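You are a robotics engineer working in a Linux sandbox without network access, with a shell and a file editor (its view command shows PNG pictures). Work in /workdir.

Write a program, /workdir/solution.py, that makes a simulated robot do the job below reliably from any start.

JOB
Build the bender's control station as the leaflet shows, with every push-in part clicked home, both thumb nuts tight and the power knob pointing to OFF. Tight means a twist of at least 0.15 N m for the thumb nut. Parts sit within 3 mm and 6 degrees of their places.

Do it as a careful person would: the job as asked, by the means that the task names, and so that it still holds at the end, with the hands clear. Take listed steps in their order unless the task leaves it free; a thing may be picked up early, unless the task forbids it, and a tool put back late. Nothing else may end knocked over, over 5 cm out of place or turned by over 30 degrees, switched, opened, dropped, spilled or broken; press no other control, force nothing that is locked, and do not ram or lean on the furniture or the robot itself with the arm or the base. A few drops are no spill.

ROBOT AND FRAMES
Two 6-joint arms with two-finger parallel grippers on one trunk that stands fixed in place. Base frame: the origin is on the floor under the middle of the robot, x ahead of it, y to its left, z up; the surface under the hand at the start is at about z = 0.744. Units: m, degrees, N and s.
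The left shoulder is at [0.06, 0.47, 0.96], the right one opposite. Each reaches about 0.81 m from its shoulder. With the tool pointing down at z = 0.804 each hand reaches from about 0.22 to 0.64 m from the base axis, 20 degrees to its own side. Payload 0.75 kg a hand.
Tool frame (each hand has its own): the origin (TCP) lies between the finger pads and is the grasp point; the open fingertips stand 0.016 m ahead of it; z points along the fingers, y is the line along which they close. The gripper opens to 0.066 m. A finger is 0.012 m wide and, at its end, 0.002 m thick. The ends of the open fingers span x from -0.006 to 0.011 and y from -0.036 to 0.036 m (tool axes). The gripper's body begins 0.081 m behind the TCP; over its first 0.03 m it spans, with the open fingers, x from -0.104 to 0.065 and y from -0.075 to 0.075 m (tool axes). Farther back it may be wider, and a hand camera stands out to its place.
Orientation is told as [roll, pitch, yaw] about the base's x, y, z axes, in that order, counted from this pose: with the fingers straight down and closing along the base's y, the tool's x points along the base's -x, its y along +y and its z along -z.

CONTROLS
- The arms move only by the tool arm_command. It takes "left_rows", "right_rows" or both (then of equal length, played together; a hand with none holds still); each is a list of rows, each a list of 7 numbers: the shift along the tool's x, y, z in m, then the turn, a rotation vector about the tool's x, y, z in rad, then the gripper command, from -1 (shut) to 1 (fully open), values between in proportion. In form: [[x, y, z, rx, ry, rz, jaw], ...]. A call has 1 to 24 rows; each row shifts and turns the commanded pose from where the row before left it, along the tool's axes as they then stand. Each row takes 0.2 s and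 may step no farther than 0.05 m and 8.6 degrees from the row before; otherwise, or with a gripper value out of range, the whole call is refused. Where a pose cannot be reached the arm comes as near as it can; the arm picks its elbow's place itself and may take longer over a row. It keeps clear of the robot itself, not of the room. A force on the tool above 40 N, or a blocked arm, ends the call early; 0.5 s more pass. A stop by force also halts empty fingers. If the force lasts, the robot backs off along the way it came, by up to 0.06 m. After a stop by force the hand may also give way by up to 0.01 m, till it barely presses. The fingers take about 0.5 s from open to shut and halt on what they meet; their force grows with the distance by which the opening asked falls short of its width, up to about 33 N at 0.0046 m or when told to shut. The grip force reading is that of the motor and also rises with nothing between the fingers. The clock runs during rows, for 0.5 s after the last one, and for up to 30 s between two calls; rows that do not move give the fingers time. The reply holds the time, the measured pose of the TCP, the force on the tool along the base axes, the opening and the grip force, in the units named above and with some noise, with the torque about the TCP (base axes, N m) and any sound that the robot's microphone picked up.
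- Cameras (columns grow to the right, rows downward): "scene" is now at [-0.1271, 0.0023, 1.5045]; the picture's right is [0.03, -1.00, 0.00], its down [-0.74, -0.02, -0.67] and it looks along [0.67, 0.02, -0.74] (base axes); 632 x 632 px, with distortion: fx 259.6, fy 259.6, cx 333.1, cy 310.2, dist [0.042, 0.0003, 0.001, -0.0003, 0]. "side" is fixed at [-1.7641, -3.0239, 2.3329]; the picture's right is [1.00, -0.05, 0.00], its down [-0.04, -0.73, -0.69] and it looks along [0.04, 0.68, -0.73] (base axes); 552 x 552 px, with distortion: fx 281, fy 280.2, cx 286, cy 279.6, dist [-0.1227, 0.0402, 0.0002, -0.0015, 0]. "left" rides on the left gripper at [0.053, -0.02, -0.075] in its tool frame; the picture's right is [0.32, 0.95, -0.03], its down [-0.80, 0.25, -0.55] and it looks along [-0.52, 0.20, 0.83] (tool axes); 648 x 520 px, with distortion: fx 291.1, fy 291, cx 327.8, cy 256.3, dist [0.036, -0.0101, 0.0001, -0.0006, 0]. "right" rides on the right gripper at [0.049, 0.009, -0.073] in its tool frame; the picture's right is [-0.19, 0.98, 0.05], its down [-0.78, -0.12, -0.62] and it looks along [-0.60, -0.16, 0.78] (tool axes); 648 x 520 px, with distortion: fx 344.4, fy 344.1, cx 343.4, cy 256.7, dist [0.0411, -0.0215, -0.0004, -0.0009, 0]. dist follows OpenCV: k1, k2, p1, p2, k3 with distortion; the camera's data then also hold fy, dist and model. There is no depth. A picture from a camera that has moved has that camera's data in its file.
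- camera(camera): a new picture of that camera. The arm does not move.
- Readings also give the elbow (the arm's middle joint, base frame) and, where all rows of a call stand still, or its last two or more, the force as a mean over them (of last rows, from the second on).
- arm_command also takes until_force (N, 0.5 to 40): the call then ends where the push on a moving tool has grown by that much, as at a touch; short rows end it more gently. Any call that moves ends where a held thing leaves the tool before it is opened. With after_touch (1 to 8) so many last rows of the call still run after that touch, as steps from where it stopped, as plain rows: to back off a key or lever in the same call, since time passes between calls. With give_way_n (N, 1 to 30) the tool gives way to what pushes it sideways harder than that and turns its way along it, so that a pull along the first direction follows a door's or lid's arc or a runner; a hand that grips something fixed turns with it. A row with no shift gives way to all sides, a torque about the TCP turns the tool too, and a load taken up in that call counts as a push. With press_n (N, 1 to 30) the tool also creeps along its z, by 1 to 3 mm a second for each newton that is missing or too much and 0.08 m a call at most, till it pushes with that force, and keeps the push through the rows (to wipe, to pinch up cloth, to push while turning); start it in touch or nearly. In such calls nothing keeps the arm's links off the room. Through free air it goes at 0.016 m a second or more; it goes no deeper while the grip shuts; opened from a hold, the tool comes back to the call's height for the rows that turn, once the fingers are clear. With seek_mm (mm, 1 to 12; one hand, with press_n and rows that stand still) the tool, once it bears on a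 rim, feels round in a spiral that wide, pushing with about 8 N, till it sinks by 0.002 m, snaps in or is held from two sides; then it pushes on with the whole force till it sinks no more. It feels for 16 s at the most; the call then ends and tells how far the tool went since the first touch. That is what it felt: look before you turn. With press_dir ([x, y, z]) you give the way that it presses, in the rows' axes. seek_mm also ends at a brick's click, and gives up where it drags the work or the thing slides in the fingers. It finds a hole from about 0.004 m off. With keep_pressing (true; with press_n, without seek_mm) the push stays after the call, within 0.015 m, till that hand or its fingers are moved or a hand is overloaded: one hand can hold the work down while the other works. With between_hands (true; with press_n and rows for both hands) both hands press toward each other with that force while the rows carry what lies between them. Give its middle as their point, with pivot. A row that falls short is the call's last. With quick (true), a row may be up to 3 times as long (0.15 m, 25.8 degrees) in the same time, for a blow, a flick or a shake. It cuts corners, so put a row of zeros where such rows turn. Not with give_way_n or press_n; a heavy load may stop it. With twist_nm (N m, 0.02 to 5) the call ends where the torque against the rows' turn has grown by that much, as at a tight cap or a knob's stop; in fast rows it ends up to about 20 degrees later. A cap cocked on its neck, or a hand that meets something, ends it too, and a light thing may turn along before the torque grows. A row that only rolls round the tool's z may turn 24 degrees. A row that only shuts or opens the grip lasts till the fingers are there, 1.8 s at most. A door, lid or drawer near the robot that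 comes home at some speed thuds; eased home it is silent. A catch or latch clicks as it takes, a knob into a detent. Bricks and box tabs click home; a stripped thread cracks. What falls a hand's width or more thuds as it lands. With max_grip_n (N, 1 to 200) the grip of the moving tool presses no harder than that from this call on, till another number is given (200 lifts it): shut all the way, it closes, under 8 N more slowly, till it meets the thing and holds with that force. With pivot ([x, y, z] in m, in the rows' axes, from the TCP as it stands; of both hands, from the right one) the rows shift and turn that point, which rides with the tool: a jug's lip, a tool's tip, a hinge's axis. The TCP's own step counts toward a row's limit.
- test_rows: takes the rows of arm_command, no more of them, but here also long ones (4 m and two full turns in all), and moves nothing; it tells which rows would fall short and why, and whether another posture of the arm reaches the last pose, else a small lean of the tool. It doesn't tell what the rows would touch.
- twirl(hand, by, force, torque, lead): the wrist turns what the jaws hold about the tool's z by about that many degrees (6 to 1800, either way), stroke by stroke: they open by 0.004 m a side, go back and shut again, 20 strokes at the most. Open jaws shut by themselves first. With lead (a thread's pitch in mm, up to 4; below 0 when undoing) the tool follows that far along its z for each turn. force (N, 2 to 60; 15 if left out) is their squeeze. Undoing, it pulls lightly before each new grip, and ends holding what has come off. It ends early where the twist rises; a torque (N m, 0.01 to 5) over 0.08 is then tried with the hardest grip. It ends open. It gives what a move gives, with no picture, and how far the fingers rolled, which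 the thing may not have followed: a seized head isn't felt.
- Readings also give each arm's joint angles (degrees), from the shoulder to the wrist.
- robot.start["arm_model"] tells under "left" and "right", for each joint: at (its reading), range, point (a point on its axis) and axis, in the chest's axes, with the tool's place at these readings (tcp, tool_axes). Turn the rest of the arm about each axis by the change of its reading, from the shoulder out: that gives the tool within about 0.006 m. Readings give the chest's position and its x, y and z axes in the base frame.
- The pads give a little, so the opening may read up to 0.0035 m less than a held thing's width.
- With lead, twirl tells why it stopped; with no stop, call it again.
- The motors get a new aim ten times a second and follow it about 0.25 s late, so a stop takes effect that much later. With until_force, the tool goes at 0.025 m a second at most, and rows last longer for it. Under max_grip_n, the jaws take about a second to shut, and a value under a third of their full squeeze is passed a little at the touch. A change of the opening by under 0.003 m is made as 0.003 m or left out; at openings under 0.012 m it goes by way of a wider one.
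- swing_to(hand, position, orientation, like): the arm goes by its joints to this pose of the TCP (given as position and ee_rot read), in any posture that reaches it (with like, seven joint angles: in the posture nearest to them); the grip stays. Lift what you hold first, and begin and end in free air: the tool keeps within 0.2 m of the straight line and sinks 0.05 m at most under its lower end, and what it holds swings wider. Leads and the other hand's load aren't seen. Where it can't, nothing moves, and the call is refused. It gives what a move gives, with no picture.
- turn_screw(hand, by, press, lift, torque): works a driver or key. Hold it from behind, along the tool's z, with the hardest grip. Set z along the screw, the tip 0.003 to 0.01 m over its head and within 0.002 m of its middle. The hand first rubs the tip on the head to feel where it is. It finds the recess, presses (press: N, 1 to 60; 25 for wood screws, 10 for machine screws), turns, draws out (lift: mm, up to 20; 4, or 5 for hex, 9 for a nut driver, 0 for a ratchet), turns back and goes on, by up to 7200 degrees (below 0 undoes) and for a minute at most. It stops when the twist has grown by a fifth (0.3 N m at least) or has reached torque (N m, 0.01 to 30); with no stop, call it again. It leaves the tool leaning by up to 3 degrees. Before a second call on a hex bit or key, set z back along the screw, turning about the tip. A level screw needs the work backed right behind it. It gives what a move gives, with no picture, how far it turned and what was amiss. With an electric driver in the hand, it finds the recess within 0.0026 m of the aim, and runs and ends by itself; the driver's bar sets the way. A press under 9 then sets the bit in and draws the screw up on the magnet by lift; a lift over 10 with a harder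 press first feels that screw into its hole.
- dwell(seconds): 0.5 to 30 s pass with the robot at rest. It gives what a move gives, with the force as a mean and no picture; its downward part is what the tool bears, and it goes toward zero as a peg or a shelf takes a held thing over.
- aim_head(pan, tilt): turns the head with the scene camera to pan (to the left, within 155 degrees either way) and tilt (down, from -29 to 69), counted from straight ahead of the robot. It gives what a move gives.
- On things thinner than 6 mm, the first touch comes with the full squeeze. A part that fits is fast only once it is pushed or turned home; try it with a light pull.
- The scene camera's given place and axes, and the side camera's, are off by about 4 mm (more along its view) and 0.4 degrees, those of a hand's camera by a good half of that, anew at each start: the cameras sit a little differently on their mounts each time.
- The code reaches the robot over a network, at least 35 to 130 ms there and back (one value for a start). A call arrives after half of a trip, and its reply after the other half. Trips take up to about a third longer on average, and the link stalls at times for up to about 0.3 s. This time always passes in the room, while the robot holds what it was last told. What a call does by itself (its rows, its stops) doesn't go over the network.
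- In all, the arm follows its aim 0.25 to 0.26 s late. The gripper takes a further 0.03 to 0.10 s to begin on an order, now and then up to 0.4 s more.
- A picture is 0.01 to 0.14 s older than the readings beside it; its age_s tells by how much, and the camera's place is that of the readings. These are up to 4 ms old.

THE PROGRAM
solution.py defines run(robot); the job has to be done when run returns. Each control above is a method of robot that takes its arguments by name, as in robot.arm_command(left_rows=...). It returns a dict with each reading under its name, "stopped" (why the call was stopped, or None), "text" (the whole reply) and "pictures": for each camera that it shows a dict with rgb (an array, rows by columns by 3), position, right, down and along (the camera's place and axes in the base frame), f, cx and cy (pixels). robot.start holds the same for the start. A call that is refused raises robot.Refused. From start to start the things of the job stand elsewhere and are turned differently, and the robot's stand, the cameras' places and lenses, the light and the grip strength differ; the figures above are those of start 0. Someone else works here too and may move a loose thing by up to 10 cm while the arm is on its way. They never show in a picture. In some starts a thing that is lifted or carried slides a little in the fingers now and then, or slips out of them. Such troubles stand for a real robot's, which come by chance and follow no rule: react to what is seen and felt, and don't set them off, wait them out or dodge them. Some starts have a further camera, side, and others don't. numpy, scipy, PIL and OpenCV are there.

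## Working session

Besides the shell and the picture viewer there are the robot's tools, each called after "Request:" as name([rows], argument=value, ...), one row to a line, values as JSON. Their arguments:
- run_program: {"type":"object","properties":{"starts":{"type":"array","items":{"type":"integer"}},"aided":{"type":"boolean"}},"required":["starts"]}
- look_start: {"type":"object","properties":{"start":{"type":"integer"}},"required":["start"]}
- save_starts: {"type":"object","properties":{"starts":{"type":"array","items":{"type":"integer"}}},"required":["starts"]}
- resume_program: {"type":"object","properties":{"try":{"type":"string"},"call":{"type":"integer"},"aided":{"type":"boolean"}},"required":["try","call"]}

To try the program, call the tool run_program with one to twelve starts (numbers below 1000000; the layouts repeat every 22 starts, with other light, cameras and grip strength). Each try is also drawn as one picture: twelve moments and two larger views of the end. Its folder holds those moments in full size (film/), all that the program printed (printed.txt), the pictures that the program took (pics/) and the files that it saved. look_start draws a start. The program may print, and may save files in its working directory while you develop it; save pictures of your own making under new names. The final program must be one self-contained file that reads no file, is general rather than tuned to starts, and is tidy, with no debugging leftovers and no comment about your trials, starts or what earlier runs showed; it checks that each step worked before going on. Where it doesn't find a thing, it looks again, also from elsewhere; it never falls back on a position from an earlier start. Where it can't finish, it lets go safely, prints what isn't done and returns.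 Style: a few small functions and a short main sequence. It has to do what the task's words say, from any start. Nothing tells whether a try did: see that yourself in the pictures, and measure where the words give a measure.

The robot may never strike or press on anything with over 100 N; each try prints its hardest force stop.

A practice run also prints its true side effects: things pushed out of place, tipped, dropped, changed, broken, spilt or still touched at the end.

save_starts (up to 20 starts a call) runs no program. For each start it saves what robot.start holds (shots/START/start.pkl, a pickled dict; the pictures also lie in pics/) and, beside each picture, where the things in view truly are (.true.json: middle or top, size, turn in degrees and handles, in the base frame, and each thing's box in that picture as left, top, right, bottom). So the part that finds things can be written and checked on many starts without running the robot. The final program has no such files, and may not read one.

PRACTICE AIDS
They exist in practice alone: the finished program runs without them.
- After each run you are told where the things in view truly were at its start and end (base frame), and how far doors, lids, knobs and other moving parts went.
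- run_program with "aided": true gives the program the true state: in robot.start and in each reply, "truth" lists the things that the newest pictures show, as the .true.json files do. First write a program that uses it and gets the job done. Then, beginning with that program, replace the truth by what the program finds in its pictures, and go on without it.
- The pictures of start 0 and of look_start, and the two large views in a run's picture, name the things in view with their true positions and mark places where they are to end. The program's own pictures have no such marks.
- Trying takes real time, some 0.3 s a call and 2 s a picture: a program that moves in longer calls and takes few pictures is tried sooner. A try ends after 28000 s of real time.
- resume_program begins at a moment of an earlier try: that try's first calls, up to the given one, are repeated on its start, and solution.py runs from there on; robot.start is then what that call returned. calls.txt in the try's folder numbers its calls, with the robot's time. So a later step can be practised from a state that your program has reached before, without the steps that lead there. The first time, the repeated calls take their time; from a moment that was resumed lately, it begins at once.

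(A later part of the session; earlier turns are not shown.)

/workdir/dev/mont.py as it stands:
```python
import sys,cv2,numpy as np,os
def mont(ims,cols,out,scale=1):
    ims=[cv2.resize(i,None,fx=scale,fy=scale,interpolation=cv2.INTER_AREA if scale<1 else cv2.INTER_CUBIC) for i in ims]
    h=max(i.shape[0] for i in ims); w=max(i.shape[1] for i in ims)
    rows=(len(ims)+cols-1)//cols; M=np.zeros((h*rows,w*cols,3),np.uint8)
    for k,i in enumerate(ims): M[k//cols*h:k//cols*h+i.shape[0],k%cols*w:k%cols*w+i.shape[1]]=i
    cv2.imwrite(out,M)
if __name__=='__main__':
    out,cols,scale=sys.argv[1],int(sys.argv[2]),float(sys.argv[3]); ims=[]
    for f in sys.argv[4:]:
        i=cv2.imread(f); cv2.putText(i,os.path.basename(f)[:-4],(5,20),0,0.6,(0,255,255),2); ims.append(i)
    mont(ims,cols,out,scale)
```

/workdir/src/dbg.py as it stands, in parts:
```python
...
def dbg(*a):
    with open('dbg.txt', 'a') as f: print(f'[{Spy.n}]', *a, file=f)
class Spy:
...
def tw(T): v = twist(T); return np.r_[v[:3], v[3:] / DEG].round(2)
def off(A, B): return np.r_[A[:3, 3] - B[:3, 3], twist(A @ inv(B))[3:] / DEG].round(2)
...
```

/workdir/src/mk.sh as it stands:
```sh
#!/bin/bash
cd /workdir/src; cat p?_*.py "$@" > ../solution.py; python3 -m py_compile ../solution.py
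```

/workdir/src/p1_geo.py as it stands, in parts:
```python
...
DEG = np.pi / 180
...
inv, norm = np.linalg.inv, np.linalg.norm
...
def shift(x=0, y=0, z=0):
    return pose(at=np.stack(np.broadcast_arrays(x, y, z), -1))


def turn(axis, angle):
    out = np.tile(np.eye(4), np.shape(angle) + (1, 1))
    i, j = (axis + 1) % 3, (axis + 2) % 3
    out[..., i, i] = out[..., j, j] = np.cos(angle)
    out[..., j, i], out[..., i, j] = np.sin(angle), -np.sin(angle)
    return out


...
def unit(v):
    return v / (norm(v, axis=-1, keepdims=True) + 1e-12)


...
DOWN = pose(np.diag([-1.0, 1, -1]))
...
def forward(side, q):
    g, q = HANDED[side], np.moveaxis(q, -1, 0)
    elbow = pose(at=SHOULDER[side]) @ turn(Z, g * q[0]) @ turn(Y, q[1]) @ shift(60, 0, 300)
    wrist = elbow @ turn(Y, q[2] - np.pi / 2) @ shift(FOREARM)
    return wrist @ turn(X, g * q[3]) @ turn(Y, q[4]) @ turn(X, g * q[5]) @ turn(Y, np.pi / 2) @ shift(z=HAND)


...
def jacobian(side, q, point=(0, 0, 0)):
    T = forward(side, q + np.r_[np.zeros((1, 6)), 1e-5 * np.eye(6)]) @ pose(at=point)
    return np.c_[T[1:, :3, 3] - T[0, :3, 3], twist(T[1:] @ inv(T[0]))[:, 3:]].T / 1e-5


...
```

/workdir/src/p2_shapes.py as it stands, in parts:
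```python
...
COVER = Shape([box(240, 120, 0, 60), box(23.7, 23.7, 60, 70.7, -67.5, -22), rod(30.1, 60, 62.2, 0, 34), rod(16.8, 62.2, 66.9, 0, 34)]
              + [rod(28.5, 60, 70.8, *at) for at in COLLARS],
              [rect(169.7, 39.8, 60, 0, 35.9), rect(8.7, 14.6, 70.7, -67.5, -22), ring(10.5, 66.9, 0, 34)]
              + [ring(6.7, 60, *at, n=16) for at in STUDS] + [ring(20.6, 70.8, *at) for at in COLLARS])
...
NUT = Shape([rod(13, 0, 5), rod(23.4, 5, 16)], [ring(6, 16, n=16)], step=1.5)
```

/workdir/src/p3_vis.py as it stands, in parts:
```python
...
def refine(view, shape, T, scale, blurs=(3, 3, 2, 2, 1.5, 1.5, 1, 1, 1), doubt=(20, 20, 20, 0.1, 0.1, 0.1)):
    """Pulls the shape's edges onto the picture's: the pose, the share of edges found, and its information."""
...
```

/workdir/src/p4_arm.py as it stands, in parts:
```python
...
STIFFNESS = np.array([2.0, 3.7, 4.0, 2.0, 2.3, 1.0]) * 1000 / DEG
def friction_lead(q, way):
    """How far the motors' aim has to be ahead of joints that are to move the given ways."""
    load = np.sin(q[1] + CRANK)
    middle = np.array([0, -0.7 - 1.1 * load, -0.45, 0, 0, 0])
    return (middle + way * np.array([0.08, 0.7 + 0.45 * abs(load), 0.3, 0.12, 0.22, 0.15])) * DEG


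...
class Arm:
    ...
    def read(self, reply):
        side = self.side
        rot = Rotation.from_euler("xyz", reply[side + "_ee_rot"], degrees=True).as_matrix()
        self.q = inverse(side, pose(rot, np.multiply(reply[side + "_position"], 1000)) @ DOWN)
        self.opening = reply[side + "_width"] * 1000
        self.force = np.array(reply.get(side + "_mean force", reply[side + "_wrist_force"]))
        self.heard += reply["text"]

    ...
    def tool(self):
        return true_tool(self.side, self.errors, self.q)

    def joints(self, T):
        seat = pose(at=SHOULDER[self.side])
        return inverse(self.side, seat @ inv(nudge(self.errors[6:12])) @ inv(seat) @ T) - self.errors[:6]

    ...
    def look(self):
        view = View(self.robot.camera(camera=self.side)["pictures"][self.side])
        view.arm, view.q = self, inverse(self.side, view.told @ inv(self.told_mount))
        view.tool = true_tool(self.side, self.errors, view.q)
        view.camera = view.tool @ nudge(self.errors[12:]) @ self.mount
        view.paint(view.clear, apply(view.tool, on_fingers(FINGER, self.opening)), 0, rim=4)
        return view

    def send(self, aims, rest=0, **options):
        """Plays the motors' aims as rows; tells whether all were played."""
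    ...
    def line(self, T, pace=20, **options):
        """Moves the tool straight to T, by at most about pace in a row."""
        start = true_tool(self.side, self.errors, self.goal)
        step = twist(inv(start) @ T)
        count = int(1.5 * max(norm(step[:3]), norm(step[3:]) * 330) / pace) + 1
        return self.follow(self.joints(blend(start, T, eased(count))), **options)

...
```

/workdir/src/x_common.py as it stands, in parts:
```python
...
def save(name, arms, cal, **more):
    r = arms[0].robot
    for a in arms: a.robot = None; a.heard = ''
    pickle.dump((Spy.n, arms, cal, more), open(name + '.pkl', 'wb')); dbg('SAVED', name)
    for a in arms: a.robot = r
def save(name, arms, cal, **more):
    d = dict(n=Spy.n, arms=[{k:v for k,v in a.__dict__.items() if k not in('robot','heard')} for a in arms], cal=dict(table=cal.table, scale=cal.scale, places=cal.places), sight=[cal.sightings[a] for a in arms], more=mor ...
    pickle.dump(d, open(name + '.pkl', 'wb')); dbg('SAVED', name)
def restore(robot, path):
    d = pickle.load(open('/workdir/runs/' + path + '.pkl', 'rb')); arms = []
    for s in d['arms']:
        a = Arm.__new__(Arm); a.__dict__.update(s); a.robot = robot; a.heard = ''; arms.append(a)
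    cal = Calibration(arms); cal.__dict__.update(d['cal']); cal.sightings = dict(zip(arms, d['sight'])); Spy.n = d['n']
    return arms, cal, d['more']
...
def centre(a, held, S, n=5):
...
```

Request:
resume_program(try="015_start0", call=134, aided=true)

```text
start 0: the program ran to its end; ended at 298 s after 17 calls; force stops 0; side effects: cs nut1 is still touched; picture: runs/016_start0/film.png
truly, at the start (base frame, m): control station base middle [0.535, 0.02, 0.782], turned -100.0 degrees; control station cover middle [0.572, 0.31, 0.781], turned -77.0 degrees; plug-in relay middle [0.423, -0.074, 0.766], turned 150.0 degrees; plug-in relay middle [0.51, -0.259, 0.766], turned 177.0 degrees; fuse carrier middle [0.555, -0.175, 0.761], turned -172.0 degrees; fuse carrier middle [0.51, -0.219, 0.761], turned -66.0 degrees; fuse carrier middle [0.557, -0.279, 0.761], turned -58.0 degrees; green contact block middle [0.575, -0.219, 0.764], turned 93.0 degrees; green contact block middle [0.626, -0.146, 0.764], turned -6.0 degrees; red contact block middle [0.343, -0.209, 0.764], turned -94.0 degrees; green button cap middle [0.388, -0.387, 0.756], turned -99.0 degrees; black button cap middle [0.373, 0.239, 0.756], turned -118.0 degrees; stop button cap middle [0.515, -0.318, 0.761], turned -78.0 degrees; power knob middle [0.352, 0.365, 0.76], turned -80.0 degrees; pilot bulb middle [0.292, 0.3, 0.755], turned -44.0 degrees; lamp lens middle [0.583, -0.344, 0.757], turned -76.0 degrees
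truly, at the end (base frame, m): control station base middle [0.344, 0.01, 0.782], turned -82.0 degrees; control station cover middle [0.345, 0.01, 0.787], turned -82.0 degrees; plug-in relay middle [0.418, -0.281, 0.766], turned 150.0 degrees; plug-in relay middle [0.51, -0.259, 0.766], turned 177.0 degrees; fuse carrier middle [0.555, -0.175, 0.761], turned -172.0 degrees; fuse carrier middle [0.51, -0.219, 0.761], turned -66.0 degrees; fuse carrier middle [0.557, -0.279, 0.761], turned -58.0 degrees; green contact block middle [0.575, -0.219, 0.764], turned 93.0 degrees; green contact block middle [0.626, -0.146, 0.764], turned -6.0 degrees; red contact block middle [0.343, -0.209, 0.764], turned -94.0 degrees; green button cap middle [0.388, -0.387, 0.756], turned -99.0 degrees; black button cap middle [0.373, 0.239, 0.756], turned -118.0 degrees; stop button cap middle [0.515, -0.318, 0.761], turned -78.0 degrees; power knob middle [0.352, 0.365, 0.76], turned -80.0 degrees; pilot bulb middle [0.292, 0.3, 0.755], turned -44.0 degrees; lamp lens middle [0.583, -0.344, 0.757], turned -76.0 degrees
```

```bash
cd /workdir; d=$(ls -d runs/* | tail -1); echo $d; cat $d/dbg.txt; python3 dev/mont.py v/a.png 3 2 $d/d*.png
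```

```text
runs/016_start0
[135] cover 0.7292346454195452 [-0.16  0.12 -0.28  0.01 -0.03 -0.01]
[135] nut 0.6678574599487345 [-0.22  0.03  0.24  0.02  0.39 -0.67]
[135] centre 0 [1.86 0.84] yaw 0.19 h 5.7 [ 0.    0.    0.   -0.59 -0.15  0.47] [48.72 30.82 87.34  0.48 60.15  9.67]
[136] centre 1 [-14.65  -1.13] yaw -0.09 h -2.8 [ 0.    0.    0.    3.58  2.42 -1.84] [47.27 31.84 87.41  0.01 57.51  8.75]
[137] centre 2 [-4.64 -6.  ] yaw 0.12 h -3.1 [ 0.    0.    0.    2.26 -0.29 -0.97] [46.58 31.82 87.49  2.94 60.17  6.43]
[138] centre 3 [-1.16  1.33] yaw -0.32 h -2.8 [ 0.    0.    0.   -0.04  0.46 -0.27] [46.52 31.88 87.42  5.41 59.52  5.59]
[139] centre 4 [2.07 0.76] yaw 0.26 h -3.4 [ 0.    0.    0.   -0.6  -0.24  0.54] [46.67 31.81 87.69  5.6  59.84  5.08]
[140] centre 5 [1.92 0.42] yaw 0.16 h -3.9 [ 0.    0.    0.   -0.5  -0.27  0.38] [46.91 31.84 87.72  4.91 59.82  5.76]
[141] centred [1.21 1.47]
[142] down [-2.   -0.64  5.51 -2.14  2.74  0.25] [0.1 1.4 7.1] [ 1.71 -1.67 -0.81 -0.05  2.36  1.83]
[143] down [-1.9  -0.64  5.41 -2.14  2.74  0.35] [-0.8  0.7  7.4] [ 1.72 -1.44 -0.81 -0.05  2.38  1.74]
[144] down [-1.82 -0.88  5.11 -2.23  2.79  0.65] [-1.5  3.4 10.8] [ 1.75 -1.23 -0.8  -0.16  2.44  1.54]
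[145] down [-1.52 -1.07  4.81 -2.23  2.8   0.55] [ 0.1  1.  11.9] [ 1.77 -1.08 -0.7  -0.16  2.43  1.65]
[147] down [-1.32 -1.47  4.01 -2.23  2.8   0.55] [-0.9  1.5 13.2] [ 1.75 -0.97 -0.61 -0.17  2.48  1.64]
[148] down [-1.27 -1.47  3.92 -1.96  2.97  0.36] [-2.   3.8 14.1] [ 1.73 -0.94 -0.22 -0.08  2.    1.74]
[149] down [-1.27 -1.57  3.92 -1.96  2.97  0.36] [-3.   6.2 15.9] [ 1.72 -0.71 -0.2  -0.08  1.99  1.73]
[150] down [-1.17 -1.57  3.92 -1.96  2.97  0.36] [-1.   3.2 17.6] [ 1.73 -0.47 -0.18 -0.08  1.98  1.74]
[151] SAVED nuton
```

View /workdir/v/a.png

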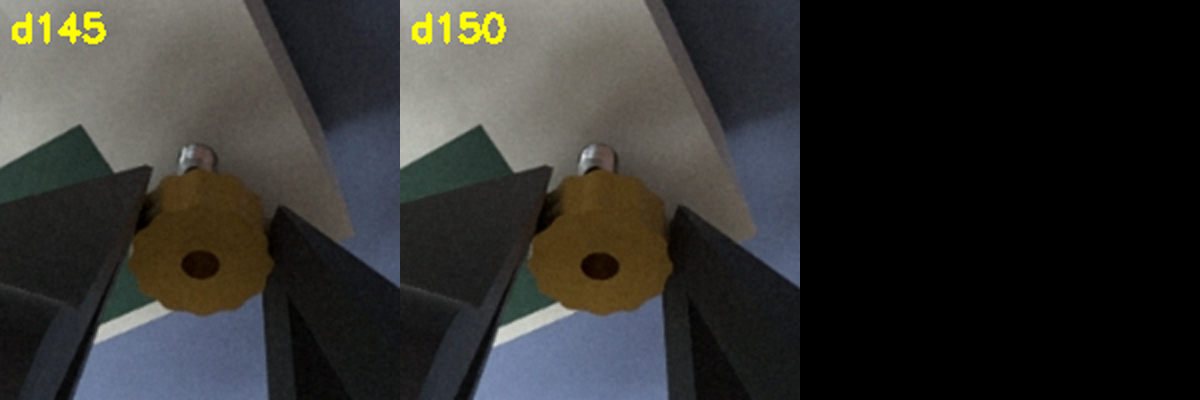

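```bash
cd /workdir/src; cat >> x_common.py <<'EOF'
def resync(a, T):
    q = a.joints(T); aim = q + friction_lead(q, np.zeros(6)); F = forward(a.side, aim)
    r = a.robot.swing_to(hand=a.side, position=list(map(float,F[:3,3]/1000)), orientation=list(map(float,Rotation.from_matrix((F@DOWN)[:3,:3]).as_euler('xyz',degrees=True))))
    a.read(r); a.aim, a.goal, a.trim = aim, q, np.zeros(6); dbg('resync', (a.aim-a.q)/DEG, r['time'])
EOF
cat > x8.py <<'EOF'
def run(robot):
    robot = Spy(robot); arms, cal, more = restore(robot, '015_start0/nutover'); L, R = arms; sc = cal.scale; z = cal.table; S = more['S']; held = more['held']; C = more['C']; a = L
    dbg(a.trim/DEG); resync(a, shift(z=50)@S@inv(held))
    for h in (35,22,17): a.line(shift(z=h)@S@inv(held), 5); dbg(h, tw(inv(S)@a.tool@held), a.force, (a.aim-a.q)/DEG)
    v = a.look(); C2,s,H = refine(v,COVER,C,sc); dbg('cover',s,off(C2,C)); N,s,H = refine(v,NUT,v.tool@held,1); dbg('nut',s,off(N,v.tool@held))
    E = shift(z=9.5)@S
    q = centre(a, held, E, 6)
    for i in range(8):
        aim = a.aim.copy(); aim[1] += (.8 if i==0 else .25)*DEG
        a.send([aim]); dbg('down', tw(inv(S)@a.tool@held), a.force, (a.aim-a.q)/DEG)
        if i in (3,7): cv2.imwrite('d%03d.png'%Spy.n, a.look().rgb[130:330,220:420,::-1])
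    save('nuton', arms, cal, C=C2, S=S, held=held)
EOF
./mk.sh dbg.py x_common.py x8.py
```

```text
(no output)
```

Request:
resume_program(try="015_start0", call=134, aided=true)

```text
start 0: the program ran to its end; ended at 303 s after 21 calls; force stops 0; side effects: cs nut1 is still touched; picture: runs/017_start0/film.png
truly, at the start (base frame, m): control station base middle [0.535, 0.02, 0.782], turned -100.0 degrees; control station cover middle [0.572, 0.31, 0.781], turned -77.0 degrees; plug-in relay middle [0.423, -0.074, 0.766], turned 150.0 degrees; plug-in relay middle [0.51, -0.259, 0.766], turned 177.0 degrees; fuse carrier middle [0.555, -0.175, 0.761], turned -172.0 degrees; fuse carrier middle [0.51, -0.219, 0.761], turned -66.0 degrees; fuse carrier middle [0.557, -0.279, 0.761], turned -58.0 degrees; green contact block middle [0.575, -0.219, 0.764], turned 93.0 degrees; green contact block middle [0.626, -0.146, 0.764], turned -6.0 degrees; red contact block middle [0.343, -0.209, 0.764], turned -94.0 degrees; green button cap middle [0.388, -0.387, 0.756], turned -99.0 degrees; black button cap middle [0.373, 0.239, 0.756], turned -118.0 degrees; stop button cap middle [0.515, -0.318, 0.761], turned -78.0 degrees; power knob middle [0.352, 0.365, 0.76], turned -80.0 degrees; pilot bulb middle [0.292, 0.3, 0.755], turned -44.0 degrees; lamp lens middle [0.583, -0.344, 0.757], turned -76.0 degrees
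truly, at the end (base frame, m): control station base middle [0.35, 0.009, 0.782], turned -85.0 degrees; control station cover middle [0.351, 0.009, 0.787], turned -85.0 degrees; plug-in relay middle [0.418, -0.281, 0.766], turned 150.0 degrees; plug-in relay middle [0.51, -0.259, 0.766], turned 177.0 degrees; fuse carrier middle [0.555, -0.175, 0.761], turned -172.0 degrees; fuse carrier middle [0.51, -0.219, 0.761], turned -66.0 degrees; fuse carrier middle [0.557, -0.279, 0.761], turned -58.0 degrees; green contact block middle [0.575, -0.219, 0.764], turned 93.0 degrees; green contact block middle [0.626, -0.146, 0.764], turned -6.0 degrees; red contact block middle [0.343, -0.209, 0.764], turned -94.0 degrees; green button cap middle [0.388, -0.387, 0.756], turned -99.0 degrees; black button cap middle [0.373, 0.239, 0.756], turned -118.0 degrees; stop button cap middle [0.515, -0.318, 0.761], turned -78.0 degrees; power knob middle [0.352, 0.365, 0.76], turned -80.0 degrees; pilot bulb middle [0.292, 0.3, 0.755], turned -44.0 degrees; lamp lens middle [0.583, -0.344, 0.757], turned -76.0 degrees
```

```bash
cd /workdir; d=$(ls -d runs/* | tail -1); echo $d; cat $d/dbg.txt; python3 dev/mont.py v/a.png 3 2 $d/d*.png
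```

```text
runs/017_start0
[134] [ 1.36 -1.62 -0.76 -0.17  2.78  1.26]
[135] resync [-0.18 -2.68 -0.87  0.14  0.29 -0.1 ] 283.4
[136] 35 [ 0.55 -2.59 37.43 -0.39 -0.1   0.04] [ 1.  -1.1  1.8] [ 0.01 -0.39  0.31 -0.08 -0.35  0.12]
[137] 22 [-0.06 -1.76 23.42 -0.46 -0.17  0.11] [ 1.5 -1.   1.1] [-0.02 -0.22  0.02 -0.18  0.02  0.05]
[138] 17 [ 0.13 -0.73 17.24 -0.07  0.16  0.11] [ 0.8 -0.7  1.7] [ 0.04 -0.44  0.32 -0.27 -0.34  0.1 ]
[139] cover 0.7318540814139602 [-0.15  0.19 -0.35  0.02 -0.03 -0.02]
[139] nut 0.6694180425976898 [-0.27  0.04  0.23 -0.05  0.52 -0.64]
[139] centre 0 [ 1.35 -0.91] yaw -0.11 h 7.7 [ 0.    0.    0.   -0.12 -0.41 -0.06] [48.35 30.86 86.84  0.91 61.06  9.41]
[140] centre 1 [-0.59 -0.04] yaw 0.29 h 7.4 [0.   0.   0.   0.14 0.1  0.23] [48.33 30.83 86.96  0.7  60.39  9.08]
[141] centre 2 [-0.79  0.42] yaw -0.20 h 7.4 [ 0.    0.    0.    0.09  0.22 -0.25] [48.32 30.83 86.96  0.78 60.27  9.53]
[142] centre 3 [ 2.53 -1.09] yaw 0.09 h 7.6 [ 0.    0.    0.   -0.34 -0.65  0.25] [48.34 30.81 86.93  1.18 61.17  9.07]
[143] centre 4 [-1.87  0.76] yaw 0.09 h 8.1 [ 0.    0.    0.    0.27  0.48 -0.04] [48.35 30.87 86.75  0.52 60.28  9.39]
[144] centre 5 [-0.45  0.4 ] yaw -0.31 h 8.2 [ 0.    0.    0.    0.02  0.16 -0.32] [48.39 30.83 86.78  0.68 60.56  9.75]
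[145] centred [ 1.51 -0.06]
[146] down [ 0.91 -2.45 17.42 -0.4  -0.09  0.11] [ 1.  -1.2  0.9] [-0.05 -0.66 -0.37  0.14  0.02 -0.07]
[147] down [ 1.03 -2.57 17.42 -0.46 -0.16  0.1 ] [-2.6  3.3 -0.8] [-0.06 -0.38 -0.43  0.16  0.14 -0.08]
[148] down [-0.32 -1.89 15.34 -0.23  0.29  0.11] [-4.8  5.1 -0.1] [-0.04 -0.39 -0.42 -0.05 -0.09  0.03]
[149] down [-0.8  -1.53 13.75 -0.04  0.52  0.11] [-4.   3.  -0.4] [-0.03 -0.37 -0.35 -0.1  -0.22  0.07]
[151] down [-1.03 -1.41 12.15  0.02  0.6   0.11] [-2.3  2.8  0.5] [-0.03 -0.29 -0.39 -0.13 -0.11  0.08]
[152] down [-1.29 -0.42 10.57  0.29  0.78  0.11] [-4.2  6.4  5.2] [-0.   -0.23 -0.39 -0.07 -0.23  0.08]
[153] down [-1.26 -0.3  10.57  0.37  0.71  0.11] [-4.8  6.1  5.1] [-0.03  0.02 -0.39  0.04 -0.25 -0.01]
[154] down [-1.26 -0.3  10.57  0.37  0.71  0.11] [-5.7  6.6  6.8] [-0.03  0.27 -0.39  0.04 -0.25 -0.01]
[155] SAVED nuton
```

View /workdir/v/a.png

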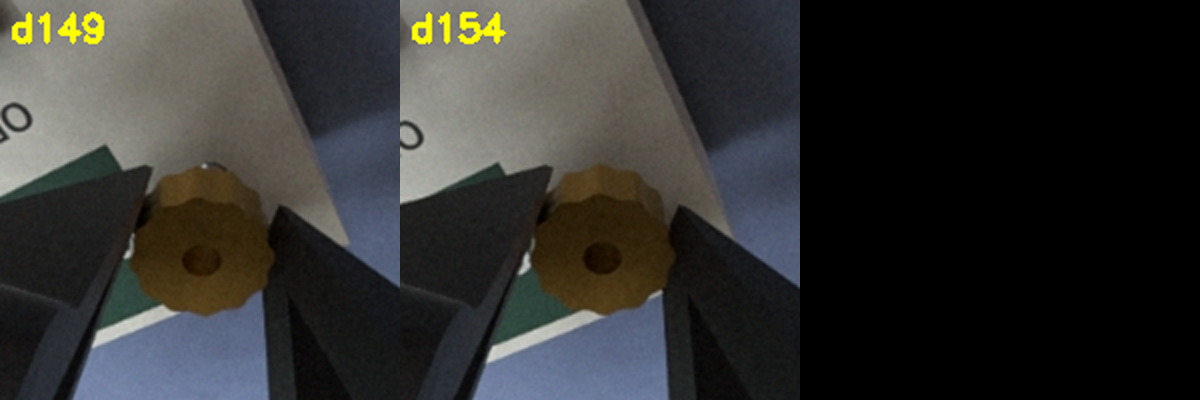

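```bash
cd /workdir/src; cat > x9.py <<'EOF'
def run(robot):
    robot = Spy(robot); arms, cal, more = restore(robot, '015_start0/nutover'); L, R = arms; sc = cal.scale; z = cal.table; S = more['S']; held = more['held']; C = more['C']; a = L
    resync(a, shift(z=70)@S@inv(held))
    for h in (60,50): a.line(shift(z=h)@S@inv(held), 5)
    q0 = a.q.copy()
    def log(t):
        r = robot.last; J = jacobian(a.side, a.q); tau = J.T @ np.r_[a.force, np.array(r['left_torque'])*1000]
        dbg(t, 'aim', (a.aim-q0)/DEG, 'q', (a.q-q0)/DEG, 'aim_est-aim', (a.q - tau/STIFFNESS - a.aim)/DEG)
    a.send([a.q+friction_lead(a.q,np.zeros(6))], rest=4); log('c')
    for j, steps in ((4,[.1]*8+[-.1]*10),(3,[.06]*8+[-.06]*8),(1,[.7]+[.15]*8)):
        for s in steps:
            aim = a.aim.copy(); aim[j] += s*DEG; a.send([aim], rest=4); log(j)
EOF
./mk.sh dbg.py x_common.py x9.py
```

```text
(no output)
```

Request:
resume_program(try="015_start0", call=134)

```text
start 0: the program ran to its end; ended at 356 s after 47 calls; force stops 0; side effects: cs nut1 is still touched; picture: runs/018_start0/film.png
truly, at the start (base frame, m): control station base middle [0.535, 0.02, 0.782], turned -100.0 degrees; control station cover middle [0.572, 0.31, 0.781], turned -77.0 degrees; plug-in relay middle [0.423, -0.074, 0.766], turned 150.0 degrees; plug-in relay middle [0.51, -0.259, 0.766], turned 177.0 degrees; fuse carrier middle [0.555, -0.175, 0.761], turned -172.0 degrees; fuse carrier middle [0.51, -0.219, 0.761], turned -66.0 degrees; fuse carrier middle [0.557, -0.279, 0.761], turned -58.0 degrees; green contact block middle [0.575, -0.219, 0.764], turned 93.0 degrees; green contact block middle [0.626, -0.146, 0.764], turned -6.0 degrees; red contact block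 middle [0.343, -0.209, 0.764], turned -94.0 degrees; green button cap middle [0.388, -0.387, 0.756], turned -99.0 degrees; black button cap middle [0.373, 0.239, 0.756], turned -118.0 degrees; stop button cap middle [0.515, -0.318, 0.761], turned -78.0 degrees; power knob middle [0.352, 0.365, 0.76], turned -80.0 degrees; pilot bulb middle [0.292, 0.3, 0.755], turned -44.0 degrees; lamp lens middle [0.583, -0.344, 0.757], turned -76.0 degrees
truly, at the end (base frame, m): control station base middle [0.349, 0.01, 0.782], turned -85.0 degrees; control station cover middle [0.35, 0.01, 0.787], turned -85.0 degrees; plug-in relay middle [0.418, -0.281, 0.766], turned 150.0 degrees; plug-in relay middle [0.51, -0.259, 0.766], turned 177.0 degrees; fuse carrier middle [0.555, -0.175, 0.761], turned -172.0 degrees; fuse carrier middle [0.51, -0.219, 0.761], turned -66.0 degrees; fuse carrier middle [0.557, -0.279, 0.761], turned -58.0 degrees; green contact block middle [0.575, -0.219, 0.764], turned 93.0 degrees; green contact block middle [0.626, -0.146, 0.764], turned -6.0 degrees; red contact block middle [0.343, -0.209, 0.764], turned -94.0 degrees; green button cap middle [0.388, -0.387, 0.756], turned -99.0 degrees; black button cap middle [0.373, 0.239, 0.756], turned -118.0 degrees; stop button cap middle [0.515, -0.318, 0.761], turned -78.0 degrees; power knob middle [0.352, 0.365, 0.76], turned -80.0 degrees; pilot bulb middle [0.292, 0.3, 0.755], turned -44.0 degrees; lamp lens middle [0.583, -0.344, 0.757], turned -76.0 degrees
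```

```bash
cd /workdir; d=$(ls -d runs/* | tail -1); echo $d; cat $d/dbg.txt
```

```text
runs/018_start0
[135] resync [-0.19 -2.73 -0.84  0.14  0.23 -0.04] 283.5
[138] c aim [ 0.   -1.4  -0.45  0.    0.    0.  ] q [ 0.01 -0.01  0.09  0.   -0.07 -0.09] aim_est-aim [-0.06  1.06  0.11  0.01 -0.37 -0.04]
[139] 4 aim [ 0.   -1.4  -0.45  0.    0.1   0.  ] q [ 0.01 -0.01  0.09  0.   -0.07 -0.09] aim_est-aim [-0.06  1.05  0.09 -0.   -0.49 -0.1 ]
[140] 4 aim [ 0.   -1.4  -0.45  0.    0.2   0.  ] q [ 0.01 -0.01  0.09  0.   -0.07 -0.09] aim_est-aim [-0.01  1.28  0.49  0.   -0.25 -0.13]
[141] 4 aim [ 0.   -1.4  -0.45  0.    0.3   0.  ] q [-0.   -0.01  0.09 -0.03  0.33 -0.08] aim_est-aim [ 0.02  1.07  0.13 -0.07 -0.25 -0.12]
[142] 4 aim [ 0.   -1.4  -0.45  0.    0.4   0.  ] q [-0.   -0.01  0.09 -0.03  0.33 -0.08] aim_est-aim [-0.    1.1   0.15 -0.04 -0.35 -0.08]
[143] 4 aim [ 0.   -1.4  -0.45  0.    0.5   0.  ] q [-0.   -0.01  0.09 -0.03  0.33 -0.08] aim_est-aim [ 0.06  1.19  0.36 -0.03 -0.26 -0.13]
[144] 4 aim [ 0.   -1.4  -0.45  0.    0.6   0.  ] q [-0.   -0.01  0.09 -0.03  0.33 -0.08] aim_est-aim [ 0.1   1.23  0.37 -0.02 -0.37 -0.12]
[145] 4 aim [ 0.   -1.4  -0.45  0.    0.7   0.  ] q [-0.   -0.01  0.09 -0.03  0.33 -0.08] aim_est-aim [ 0.02  1.27  0.61 -0.03 -0.2  -0.06]
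[146] 4 aim [ 0.   -1.4  -0.45  0.    0.8   0.  ] q [ 0.05  0.01  0.06 -0.07  0.76 -0.01] aim_est-aim [ 0.06  1.06  0.06 -0.07 -0.36 -0.01]
[147] 4 aim [ 0.   -1.4  -0.45  0.    0.7   0.  ] q [-0.01  0.   -0.22 -0.07  1.04 -0.07] aim_est-aim [-0.03  1.07 -0.24 -0.08 -0.01 -0.03]
[148] 4 aim [ 0.   -1.4  -0.45  0.    0.6   0.  ] q [-0.01  0.   -0.22 -0.07  1.04 -0.07] aim_est-aim [-0.04  1.08 -0.22 -0.11  0.12 -0.1 ]
[149] 4 aim [ 0.   -1.4  -0.45  0.    0.5   0.  ] q [-0.02  0.01 -0.24 -0.07  1.05 -0.08] aim_est-aim [ 0.02  1.09 -0.25 -0.05  0.22 -0.05]
[150] 4 aim [ 0.   -1.4  -0.45  0.    0.4   0.  ] q [ 0.05 -0.01 -0.22 -0.09  0.34 -0.11] aim_est-aim [-0.    1.31  0.27 -0.09  0.08 -0.13]
[151] 4 aim [ 0.   -1.4  -0.45  0.    0.3   0.  ] q [ 0.04  0.02 -0.26 -0.07  0.46 -0.13] aim_est-aim [ 0.    1.25 -0.03 -0.06  0.02 -0.11]
[152] 4 aim [ 0.   -1.4  -0.45  0.    0.2   0.  ] q [ 0.04  0.02 -0.26 -0.07  0.46 -0.13] aim_est-aim [-0.    1.21 -0.06 -0.07  0.12 -0.13]
[153] 4 aim [ 0.   -1.4  -0.45  0.    0.1   0.  ] q [ 0.04 -0.03 -0.17 -0.07  0.42 -0.13] aim_est-aim [ 0.02  1.09 -0.13 -0.06  0.02 -0.14]
[154] 4 aim [ 0.   -1.4  -0.45  0.    0.    0.  ] q [ 0.04 -0.03 -0.17 -0.07  0.42 -0.13] aim_est-aim [-0.07  1.12 -0.08 -0.09  0.17 -0.07]
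[155] 4 aim [ 0.   -1.4  -0.45  0.   -0.1   0.  ] q [ 0.01  0.04 -0.29 -0.21  0.29 -0.1 ] aim_est-aim [ 0.03  1.35  0.16 -0.21  0.41 -0.1 ]
[156] 4 aim [ 0.   -1.4  -0.45  0.   -0.2   0.  ] q [ 0.01  0.04 -0.29 -0.21  0.29 -0.1 ] aim_est-aim [ 0.1   1.34  0.12 -0.18  0.48 -0.11]
[157] 3 aim [ 0.   -1.4  -0.45  0.06 -0.2   0.  ] q [ 0.01  0.04 -0.29 -0.21  0.29 -0.1 ] aim_est-aim [ 0.12  1.34  0.13 -0.25  0.49 -0.12]
[158] 3 aim [ 0.   -1.4  -0.45  0.12 -0.2   0.  ] q [ 0.01  0.04 -0.29 -0.21  0.29 -0.1 ] aim_est-aim [ 0.05  1.36  0.15 -0.33  0.5  -0.11]
[159] 3 aim [ 0.   -1.4  -0.45  0.18 -0.2   0.  ] q [ 0.03 -0.03 -0.2   0.16 -0.09 -0.14] aim_est-aim [ 0.04  1.29  0.27 -0.01  0.19 -0.15]
[160] 3 aim [ 0.   -1.4  -0.45  0.24 -0.2   0.  ] q [ 0.03 -0.03 -0.2   0.16 -0.09 -0.14] aim_est-aim [-0.05  1.32  0.35 -0.12  0.24 -0.16]
[161] 3 aim [ 0.   -1.4  -0.45  0.3  -0.2   0.  ] q [ 0.03 -0.03 -0.2   0.16 -0.09 -0.14] aim_est-aim [ 0.04  1.34  0.36 -0.14  0.23 -0.16]
[162] 3 aim [ 0.   -1.4  -0.45  0.36 -0.2   0.  ] q [ 0.03 -0.03 -0.2   0.16 -0.09 -0.14] aim_est-aim [ 0.01  1.3   0.29 -0.17  0.2  -0.13]
[163] 3 aim [ 0.   -1.4  -0.45  0.42 -0.2   0.  ] q [ 0.03 -0.03 -0.2   0.16 -0.09 -0.14] aim_est-aim [ 0.06  1.27  0.27 -0.23  0.2  -0.12]
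[164] 3 aim [ 0.   -1.4  -0.45  0.48 -0.2   0.  ] q [ 0.03 -0.03 -0.2   0.16 -0.09 -0.14] aim_est-aim [-0.02  1.29  0.29 -0.32  0.19 -0.12]
[165] 3 aim [ 0.   -1.4  -0.45  0.42 -0.2   0.  ] q [ 0.03 -0.03 -0.2   0.16 -0.09 -0.14] aim_est-aim [ 0.02  1.28  0.29 -0.27  0.21 -0.15]
[166] 3 aim [ 0.   -1.4  -0.45  0.36 -0.2   0.  ] q [ 0.03 -0.03 -0.2   0.16 -0.09 -0.14] aim_est-aim [ 0.02  1.26  0.25 -0.18  0.17 -0.13]
[167] 3 aim [ 0.   -1.4  -0.45  0.3  -0.2   0.  ] q [ 0.03 -0.03 -0.2   0.16 -0.09 -0.14] aim_est-aim [ 0.06  1.34  0.42 -0.11  0.33 -0.13]
[168] 3 aim [ 0.   -1.4  -0.45  0.24 -0.2   0.  ] q [ 0.03 -0.03 -0.2   0.16 -0.09 -0.14] aim_est-aim [ 0.11  1.4   0.46 -0.04  0.34 -0.13]
[169] 3 aim [ 0.   -1.4  -0.45  0.18 -0.2   0.  ] q [ 0.03 -0.06 -0.09  0.16 -0.17 -0.14] aim_est-aim [ 0.1   1.43  0.73  0.01  0.4  -0.15]
[170] 3 aim [ 0.   -1.4  -0.45  0.12 -0.2   0.  ] q [ 0.03 -0.06 -0.09  0.16 -0.17 -0.14] aim_est-aim [ 0.06  1.31  0.49  0.05  0.19 -0.12]
[171] 3 aim [ 0.   -1.4  -0.45  0.06 -0.2   0.  ] q [ 0.03 -0.06 -0.09  0.16 -0.17 -0.14] aim_est-aim [-0.1   1.29  0.46  0.06  0.15 -0.14]
[172] 3 aim [ 0.   -1.4  -0.45 -0.   -0.2   0.  ] q [ 0.03 -0.06 -0.09  0.16 -0.17 -0.14] aim_est-aim [-0.    1.3   0.46  0.17  0.17 -0.1 ]
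[173] 1 aim [ 0.   -0.7  -0.45 -0.   -0.2   0.  ] q [ 0.01 -0.04 -0.13  0.15 -0.25 -0.26] aim_est-aim [ 0.01  0.72  0.41  0.12  0.06 -0.27]
[174] 1 aim [ 0.   -0.55 -0.45 -0.   -0.2   0.  ] q [ 0.01 -0.04 -0.13  0.15 -0.25 -0.26] aim_est-aim [-0.03  0.56  0.31  0.13 -0.1  -0.24]
[175] 1 aim [ 0.   -0.4  -0.45 -0.   -0.2   0.  ] q [ 0.01 -0.04 -0.13  0.15 -0.25 -0.26] aim_est-aim [-0.01  0.4   0.19  0.14 -0.26 -0.25]
[176] 1 aim [ 0.   -0.25 -0.45 -0.   -0.2   0.  ] q [ 0.    0.09 -0.21  0.15 -0.31 -0.26] aim_est-aim [-0.01  0.4   0.15  0.13 -0.32 -0.25]
[177] 1 aim [ 0.   -0.1  -0.45 -0.   -0.2   0.  ] q [ 0.01  0.13 -0.15 -0.19 -0.45 -0.12] aim_est-aim [ 0.13  0.24  0.16 -0.18 -0.4  -0.14]
[178] 1 aim [ 0.    0.05 -0.45 -0.   -0.2   0.  ] q [ 0.01  0.13 -0.15 -0.19 -0.45 -0.12] aim_est-aim [ 0.09  0.14  0.3  -0.17 -0.29 -0.13]
[179] 1 aim [ 0.    0.2  -0.45 -0.   -0.2   0.  ] q [ 0.01  0.38 -0.1  -0.21 -0.24 -0.1 ] aim_est-aim [ 0.04  0.23  0.3  -0.2  -0.11 -0.1 ]
[180] 1 aim [ 0.    0.35 -0.45 -0.   -0.2   0.  ] q [ 0.01  0.38 -0.1  -0.21 -0.24 -0.1 ] aim_est-aim [ 0.01  0.09  0.31 -0.22 -0.14 -0.1 ]
[181] 1 aim [ 0.    0.5  -0.45 -0.   -0.2   0.  ] q [ 0.02  0.78 -0.18 -0.23 -0.06 -0.09] aim_est-aim [ 0.03  0.37  0.29 -0.23  0.13 -0.08]
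```

```bash
cd /workdir/src; cat > x9.py <<'EOF'
def run(robot):
    robot = Spy(robot); arms, cal, more = restore(robot, '015_start0/nutover'); L, R = arms; sc = cal.scale; z = cal.table; S = more['S']; held = more['held']; C = more['C']; a = L
    resync(a, shift(z=70)@S@inv(held))
    for h in (60,50): a.line(shift(z=h)@S@inv(held), 5)
    q0 = a.q.copy(); last=[None]
    def log(t):
        dbg(t, '%.2f'%((a.aim-q0)/DEG)[t], *(['q', (a.q-q0)/DEG] if last[0] is None or abs(last[0]-a.q).max()>0 else [])); last[0]=a.q
    a.send([a.q+friction_lead(a.q,np.zeros(6))], rest=4); log(0)
    for j, steps in ((4,[.15]+[0]*8+[-.15]),(0,[.03]*20),(5,[.1]*16),(4,[.03]*30)):
        for s in steps:
            aim = a.aim.copy(); aim[j] += s*DEG; a.send([aim], rest=4); log(j)
EOF
./mk.sh dbg.py x_common.py x9.py
```

```text
(no output)
```

Request:
resume_program(try="015_start0", call=134)

```text
start 0: the program ran to its end; ended at 409 s after 80 calls; force stops 0; side effects: cs nut1 is still touched; picture: runs/019_start0/film.png
truly, at the start (base frame, m): control station base middle [0.535, 0.02, 0.782], turned -100.0 degrees; control station cover middle [0.572, 0.31, 0.781], turned -77.0 degrees; plug-in relay middle [0.423, -0.074, 0.766], turned 150.0 degrees; plug-in relay middle [0.51, -0.259, 0.766], turned 177.0 degrees; fuse carrier middle [0.555, -0.175, 0.761], turned -172.0 degrees; fuse carrier middle [0.51, -0.219, 0.761], turned -66.0 degrees; fuse carrier middle [0.557, -0.279, 0.761], turned -58.0 degrees; green contact block middle [0.575, -0.219, 0.764], turned 93.0 degrees; green contact block middle [0.626, -0.146, 0.764], turned -6.0 degrees; red contact block middle [0.343, -0.209, 0.764], turned -94.0 degrees; green button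 cap middle [0.388, -0.387, 0.756], turned -99.0 degrees; black button cap middle [0.373, 0.239, 0.756], turned -118.0 degrees; stop button cap middle [0.515, -0.318, 0.761], turned -78.0 degrees; power knob middle [0.352, 0.365, 0.76], turned -80.0 degrees; pilot bulb middle [0.292, 0.3, 0.755], turned -44.0 degrees; lamp lens middle [0.583, -0.344, 0.757], turned -76.0 degrees
truly, at the end (base frame, m): control station base middle [0.349, 0.01, 0.782], turned -85.0 degrees; control station cover middle [0.35, 0.01, 0.787], turned -85.0 degrees; plug-in relay middle [0.418, -0.281, 0.766], turned 150.0 degrees; plug-in relay middle [0.51, -0.259, 0.766], turned 177.0 degrees; fuse carrier middle [0.555, -0.175, 0.761], turned -172.0 degrees; fuse carrier middle [0.51, -0.219, 0.761], turned -66.0 degrees; fuse carrier middle [0.557, -0.279, 0.761], turned -58.0 degrees; green contact block middle [0.575, -0.219, 0.764], turned 93.0 degrees; green contact block middle [0.626, -0.146, 0.764], turned -6.0 degrees; red contact block middle [0.343, -0.209, 0.764], turned -94.0 degrees; green button cap middle [0.388, -0.387, 0.756], turned -99.0 degrees; black button cap middle [0.373, 0.239, 0.756], turned -118.0 degrees; stop button cap middle [0.515, -0.318, 0.761], turned -78.0 degrees; power knob middle [0.352, 0.365, 0.76], turned -80.0 degrees; pilot bulb middle [0.292, 0.3, 0.755], turned -44.0 degrees; lamp lens middle [0.583, -0.344, 0.757], turned -76.0 degrees
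```

```bash
cd /workdir; d=$(ls -d runs/* | tail -1); echo $d; cat $d/dbg.txt | cut -d' ' -f2- | tr '\n' '|' | sed 's/]|/]\n/g'
```

```text
runs/019_start0
resync [-0.19 -2.73 -0.84  0.14  0.23 -0.04] 283.5|0 0.00 q [ 0.01 -0.01  0.09  0.   -0.07 -0.09]
4 0.15|4 0.15|4 0.15|4 0.15|4 0.15|4 0.15|4 0.15|4 0.15|4 0.15|4 0.00|0 0.03|0 0.06|0 0.09|0 0.12 q [ 0.01 -0.02  0.01  0.02  0.11 -0.09]
0 0.15|0 0.18|0 0.21|0 0.24 q [ 0.   -0.01 -0.01  0.02  0.12 -0.1 ]
0 0.27|0 0.30|0 0.33|0 0.36|0 0.39|0 0.42 q [ 0.04 -0.03 -0.04  0.02  0.17 -0.27]
0 0.45|0 0.48|0 0.51 q [ 0.08  0.   -0.17  0.02  0.27 -0.22]
0 0.54|0 0.57 q [ 0.26  0.   -0.15  0.02  0.25 -0.25]
0 0.60 q [ 0.33 -0.   -0.14  0.02  0.24 -0.17]
5 0.10|5 0.20|5 0.30|5 0.40 q [ 0.46  0.02 -0.2  -0.14  0.09  0.42]
5 0.50|5 0.60 q [ 0.42 -0.01 -0.14 -0.05 -0.05  0.34]
5 0.70 q [ 0.43 -0.04 -0.1  -0.07 -0.16  0.36]
5 0.80|5 0.90 q [ 0.44 -0.04 -0.09 -0.08 -0.17  0.77]
5 1.00|5 1.10|5 1.20|5 1.30|5 1.40 q [ 0.44  0.   -0.19 -0.07 -0.02  1.07]
5 1.50 q [ 0.45  0.02 -0.2  -0.07 -0.03  1.08]
5 1.60|4 0.03|4 0.06 q [ 0.46  0.02 -0.21 -0.15  0.18  1.62]
4 0.09|4 0.12|4 0.15|4 0.18|4 0.21|4 0.24 q [ 0.45  0.02 -0.21 -0.15  0.19  1.52]
4 0.27|4 0.30 q [ 0.46  0.01 -0.2  -0.22  0.4   1.55]
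4 0.33 q [ 0.45 -0.02 -0.13 -0.22  0.37  1.54]
4 0.36|4 0.39|4 0.42 q [ 0.45 -0.03 -0.13 -0.22  0.37  1.65]
4 0.45|4 0.48 q [ 0.55  0.01 -0.16 -0.22  0.37  1.74]
4 0.51|4 0.54|4 0.57 q [ 0.57  0.01 -0.16 -0.22  0.37  1.76]
4 0.60|4 0.63|4 0.66 q [ 0.61 -0.01 -0.14 -0.31  0.48  1.84]
4 0.69 q [ 0.6   0.05 -0.24 -0.29  0.62  1.82]
4 0.72 q [ 0.58  0.03 -0.16 -0.26  0.66  1.79]
4 0.75|4 0.78|4 0.81|4 0.84|4 0.87|4 0.90|
```

```bash
cd /workdir/src; cat >> x_common.py <<'EOF'
def bear(a, T, held, f, n=2, rest=0):
    q = a.joints(T@inv(held)); J = jacobian(a.side, q + a.errors[:6], held[:3,3])
    aim = q + friction_lead(q, np.array([0,1,0,0,0,0])) + J[:3].T @ np.array(f, float) / STIFFNESS + a.trim*[0,1,0,0,0,0]
    a.goal = q
    return a.send(np.linspace(a.aim, aim, n+1)[1:], rest=rest)
def feel(a, held, S, sunk, force=3, strokes=12, drag=3):
    for k in range(strokes):
        p = (inv(S)@a.tool@held)[:3,3]
        if p[2] < sunk: return True
        w = (0.8+0.08*k)*np.array([np.cos(k*2.65), np.sin(k*2.65)]) if k else -unit(p[:2])*.6
        u = unit(w-p[:2])
        bear(a, S@shift(*w,p[2]), held, S[:3,:3]@np.r_[u*drag,-force], 3)
        p2 = (inv(S)@a.tool@held)[:3,3]
        drag = np.clip(drag + 0.4*(w-p2[:2])@u, 0.5, 7)
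        dbg('stroke', w, '->', tw(inv(S)@a.tool@held), 'drag %.1f'%drag, a.force)
    return False
EOF
cat > x8.py <<'EOF'
def run(robot):
    robot = Spy(robot); arms, cal, more = restore(robot, '015_start0/nutover'); L, R = arms; sc = cal.scale; z = cal.table; S = more['S']; held = more['held']; C = more['C']; a = L
    resync(a, shift(z=50)@S@inv(held))
    for h in (35,22,17,13,10): a.line(shift(z=h)@S@inv(held), 5); dbg(h, tw(inv(S)@a.tool@held), a.force)
    feel(a, held, S, 7, 3, 14)
    v = a.look(); C2,s,H = refine(v,COVER,C,sc); dbg('cover',s,off(C2,C)); N,s,H = refine(v,NUT,v.tool@held,1); dbg('nut',s,off(N,v.tool@held))
    cv2.imwrite('d%03d.png'%Spy.n, v.rgb[130:330,220:420,::-1])
    save('nuton', arms, cal, C=C2, S=S, held=held)
EOF
./mk.sh dbg.py x_common.py x8.py
```

```text
(no output)
```

Request:
resume_program(try="015_start0", call=134)

```text
start 0: the program ran to its end; ended at 300 s after 16 calls; force stops 0; side effects: cs nut1 is still touched; picture: runs/020_start0/film.png
truly, at the start (base frame, m): control station base middle [0.535, 0.02, 0.782], turned -100.0 degrees; control station cover middle [0.572, 0.31, 0.781], turned -77.0 degrees; plug-in relay middle [0.423, -0.074, 0.766], turned 150.0 degrees; plug-in relay middle [0.51, -0.259, 0.766], turned 177.0 degrees; fuse carrier middle [0.555, -0.175, 0.761], turned -172.0 degrees; fuse carrier middle [0.51, -0.219, 0.761], turned -66.0 degrees; fuse carrier middle [0.557, -0.279, 0.761], turned -58.0 degrees; green contact block middle [0.575, -0.219, 0.764], turned 93.0 degrees; green contact block middle [0.626, -0.146, 0.764], turned -6.0 degrees; red contact block middle [0.343, -0.209, 0.764], turned -94.0 degrees; green button cap middle [0.388,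 -0.387, 0.756], turned -99.0 degrees; black button cap middle [0.373, 0.239, 0.756], turned -118.0 degrees; stop button cap middle [0.515, -0.318, 0.761], turned -78.0 degrees; power knob middle [0.352, 0.365, 0.76], turned -80.0 degrees; pilot bulb middle [0.292, 0.3, 0.755], turned -44.0 degrees; lamp lens middle [0.583, -0.344, 0.757], turned -76.0 degrees
truly, at the end (base frame, m): control station base middle [0.349, 0.01, 0.782], turned -85.0 degrees; control station cover middle [0.35, 0.01, 0.787], turned -85.0 degrees; plug-in relay middle [0.418, -0.281, 0.766], turned 150.0 degrees; plug-in relay middle [0.51, -0.259, 0.766], turned 177.0 degrees; fuse carrier middle [0.555, -0.175, 0.761], turned -172.0 degrees; fuse carrier middle [0.51, -0.219, 0.761], turned -66.0 degrees; fuse carrier middle [0.557, -0.279, 0.761], turned -58.0 degrees; green contact block middle [0.575, -0.219, 0.764], turned 93.0 degrees; green contact block middle [0.626, -0.146, 0.764], turned -6.0 degrees; red contact block middle [0.343, -0.209, 0.764], turned -94.0 degrees; green button cap middle [0.388, -0.387, 0.756], turned -99.0 degrees; black button cap middle [0.373, 0.239, 0.756], turned -118.0 degrees; stop button cap middle [0.515, -0.318, 0.761], turned -78.0 degrees; power knob middle [0.352, 0.365, 0.76], turned -80.0 degrees; pilot bulb middle [0.292, 0.3, 0.755], turned -44.0 degrees; lamp lens middle [0.583, -0.344, 0.757], turned -76.0 degrees
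```

```bash
cd /workdir; d=$(ls -d runs/* | tail -1); echo $d; cat $d/dbg.txt
```

```text
runs/020_start0
[135] resync [-0.18 -2.89 -0.66  0.12  0.18 -0.1 ] 283.4
[136] 35 [ 0.18 -1.87 35.85 -0.03 -0.13 -0.05] [ 1.4 -1.7  1.5]
[137] 22 [ 0.4  -2.1  24.33 -0.3  -0.29 -0.18] [ 1.1 -1.4  2. ]
[138] 17 [-0.32 -0.98 17.05  0.09  0.04  0.02] [-0.6 -1.1  2.2]
[139] 13 [-0.48 -0.74 14.54 -0.04 -0.12  0.01] [ 1.4 -1.9  1.1]
[140] 10 [ 0.26 -0.4  11.33 -0.2   0.01 -0.  ] [-0.8 -0.1  3.7]
[141] stroke [-0.33  0.5 ] -> [ 0.46 -0.39 11.23 -0.2   0.01 -0.  ] drag 3.5 [ 0.8 -2.8  7.2]
[142] stroke [-0.78  0.42] -> [ 0.36 -0.4  11.23 -0.2   0.01  0.1 ] drag 4.0 [ 2.3 -0.6  9.8]
[143] stroke [ 0.53 -0.8 ] -> [ 0.62 -1.84 11.04 -0.04 -0.11  0.01] drag 3.6 [-3.6  6.6  4.2]
[144] stroke [-0.1   1.04] -> [ 0.74 -2.42 11.03 -0.28  0.07  0.1 ] drag 5.1 [ 2.9 -5.7 12.7]
[145] stroke [-0.43 -1.03] -> [ 0.59 -2.27 11.03 -0.12 -0.05  0.1 ] drag 5.7 [ 3.6 -4.2 11.2]
[146] stroke [0.93 0.76] -> [ 1.85  0.3  10.95  0.05  0.32  0.21] drag 5.8 [-2.4 -4.3  8.6]
[147] stroke [-1.26 -0.24] -> [ 1.73  0.08 10.95  0.32 -0.15  0.12] drag 7.0 [ 9.4  0.3 13.3]
[148] stroke [ 1.3 -0.4] -> [-10.67  -9.48   8.25  -0.15   0.88  -1.3 ] drag 1.1 [-2.1  3.7  0.7]
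[149] stroke [-1.01  1.02] -> [-8.15 -7.08  6.03 -0.39  0.43 -0.82] drag 5.4 [-0.4 -9.4  9.8]
[150] cover 0.7488915239880958 [-0.03  0.24 -0.19 -0.09 -0.09  0.  ]
[150] nut 0.6553076699973633 [-0.42  0.06  0.92  0.11  0.53 -0.75]
[150] SAVED nuton
```

```bash
cd /workdir/src; cat > x8.py <<'EOF'
def run(robot):
    robot = Spy(robot); arms, cal, more = restore(robot, '015_start0/nutover'); L, R = arms; sc = cal.scale; z = cal.table; S = more['S']; held = more['held']; C = more['C']; a = L
    def pic(): cv2.imwrite('d%03d.png'%Spy.n, a.look().rgb[130:330,220:420,::-1])
    resync(a, shift(z=50)@S@inv(held)); dbg(a.q/DEG)
    S0 = S; S = S@turn(Z,120*DEG)
    for h in (50,35,22,17,13,10): a.line(shift(z=h)@S@inv(held), 5 if h<50 else 40); dbg(h, tw(inv(S0)@a.tool@held), a.force, a.q[5]/DEG)
    for k in range(0,271,30):
        p = (inv(S)@a.tool@held)[:3,3]
        bear(a, S@shift(z=p[2])@turn(Z,-k*DEG), held, (0,0,-2), 4); dbg(k, tw(inv(S0)@a.tool@held), a.force, robot.last['left_torque'])
        if k%90==0: pic()
    save('nuton', arms, cal, C=C, S=S0, held=held)
    a.line(shift(z=4)@a.tool, touching=True); dbg('pull', tw(inv(S0)@a.tool@held), a.force); pic()
    a.line(shift(z=8)@a.tool, touching=True); dbg('pull', tw(inv(S0)@a.tool@held), a.force); pic()
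EOF
./mk.sh dbg.py x_common.py x8.py
```

```text
(no output)
```

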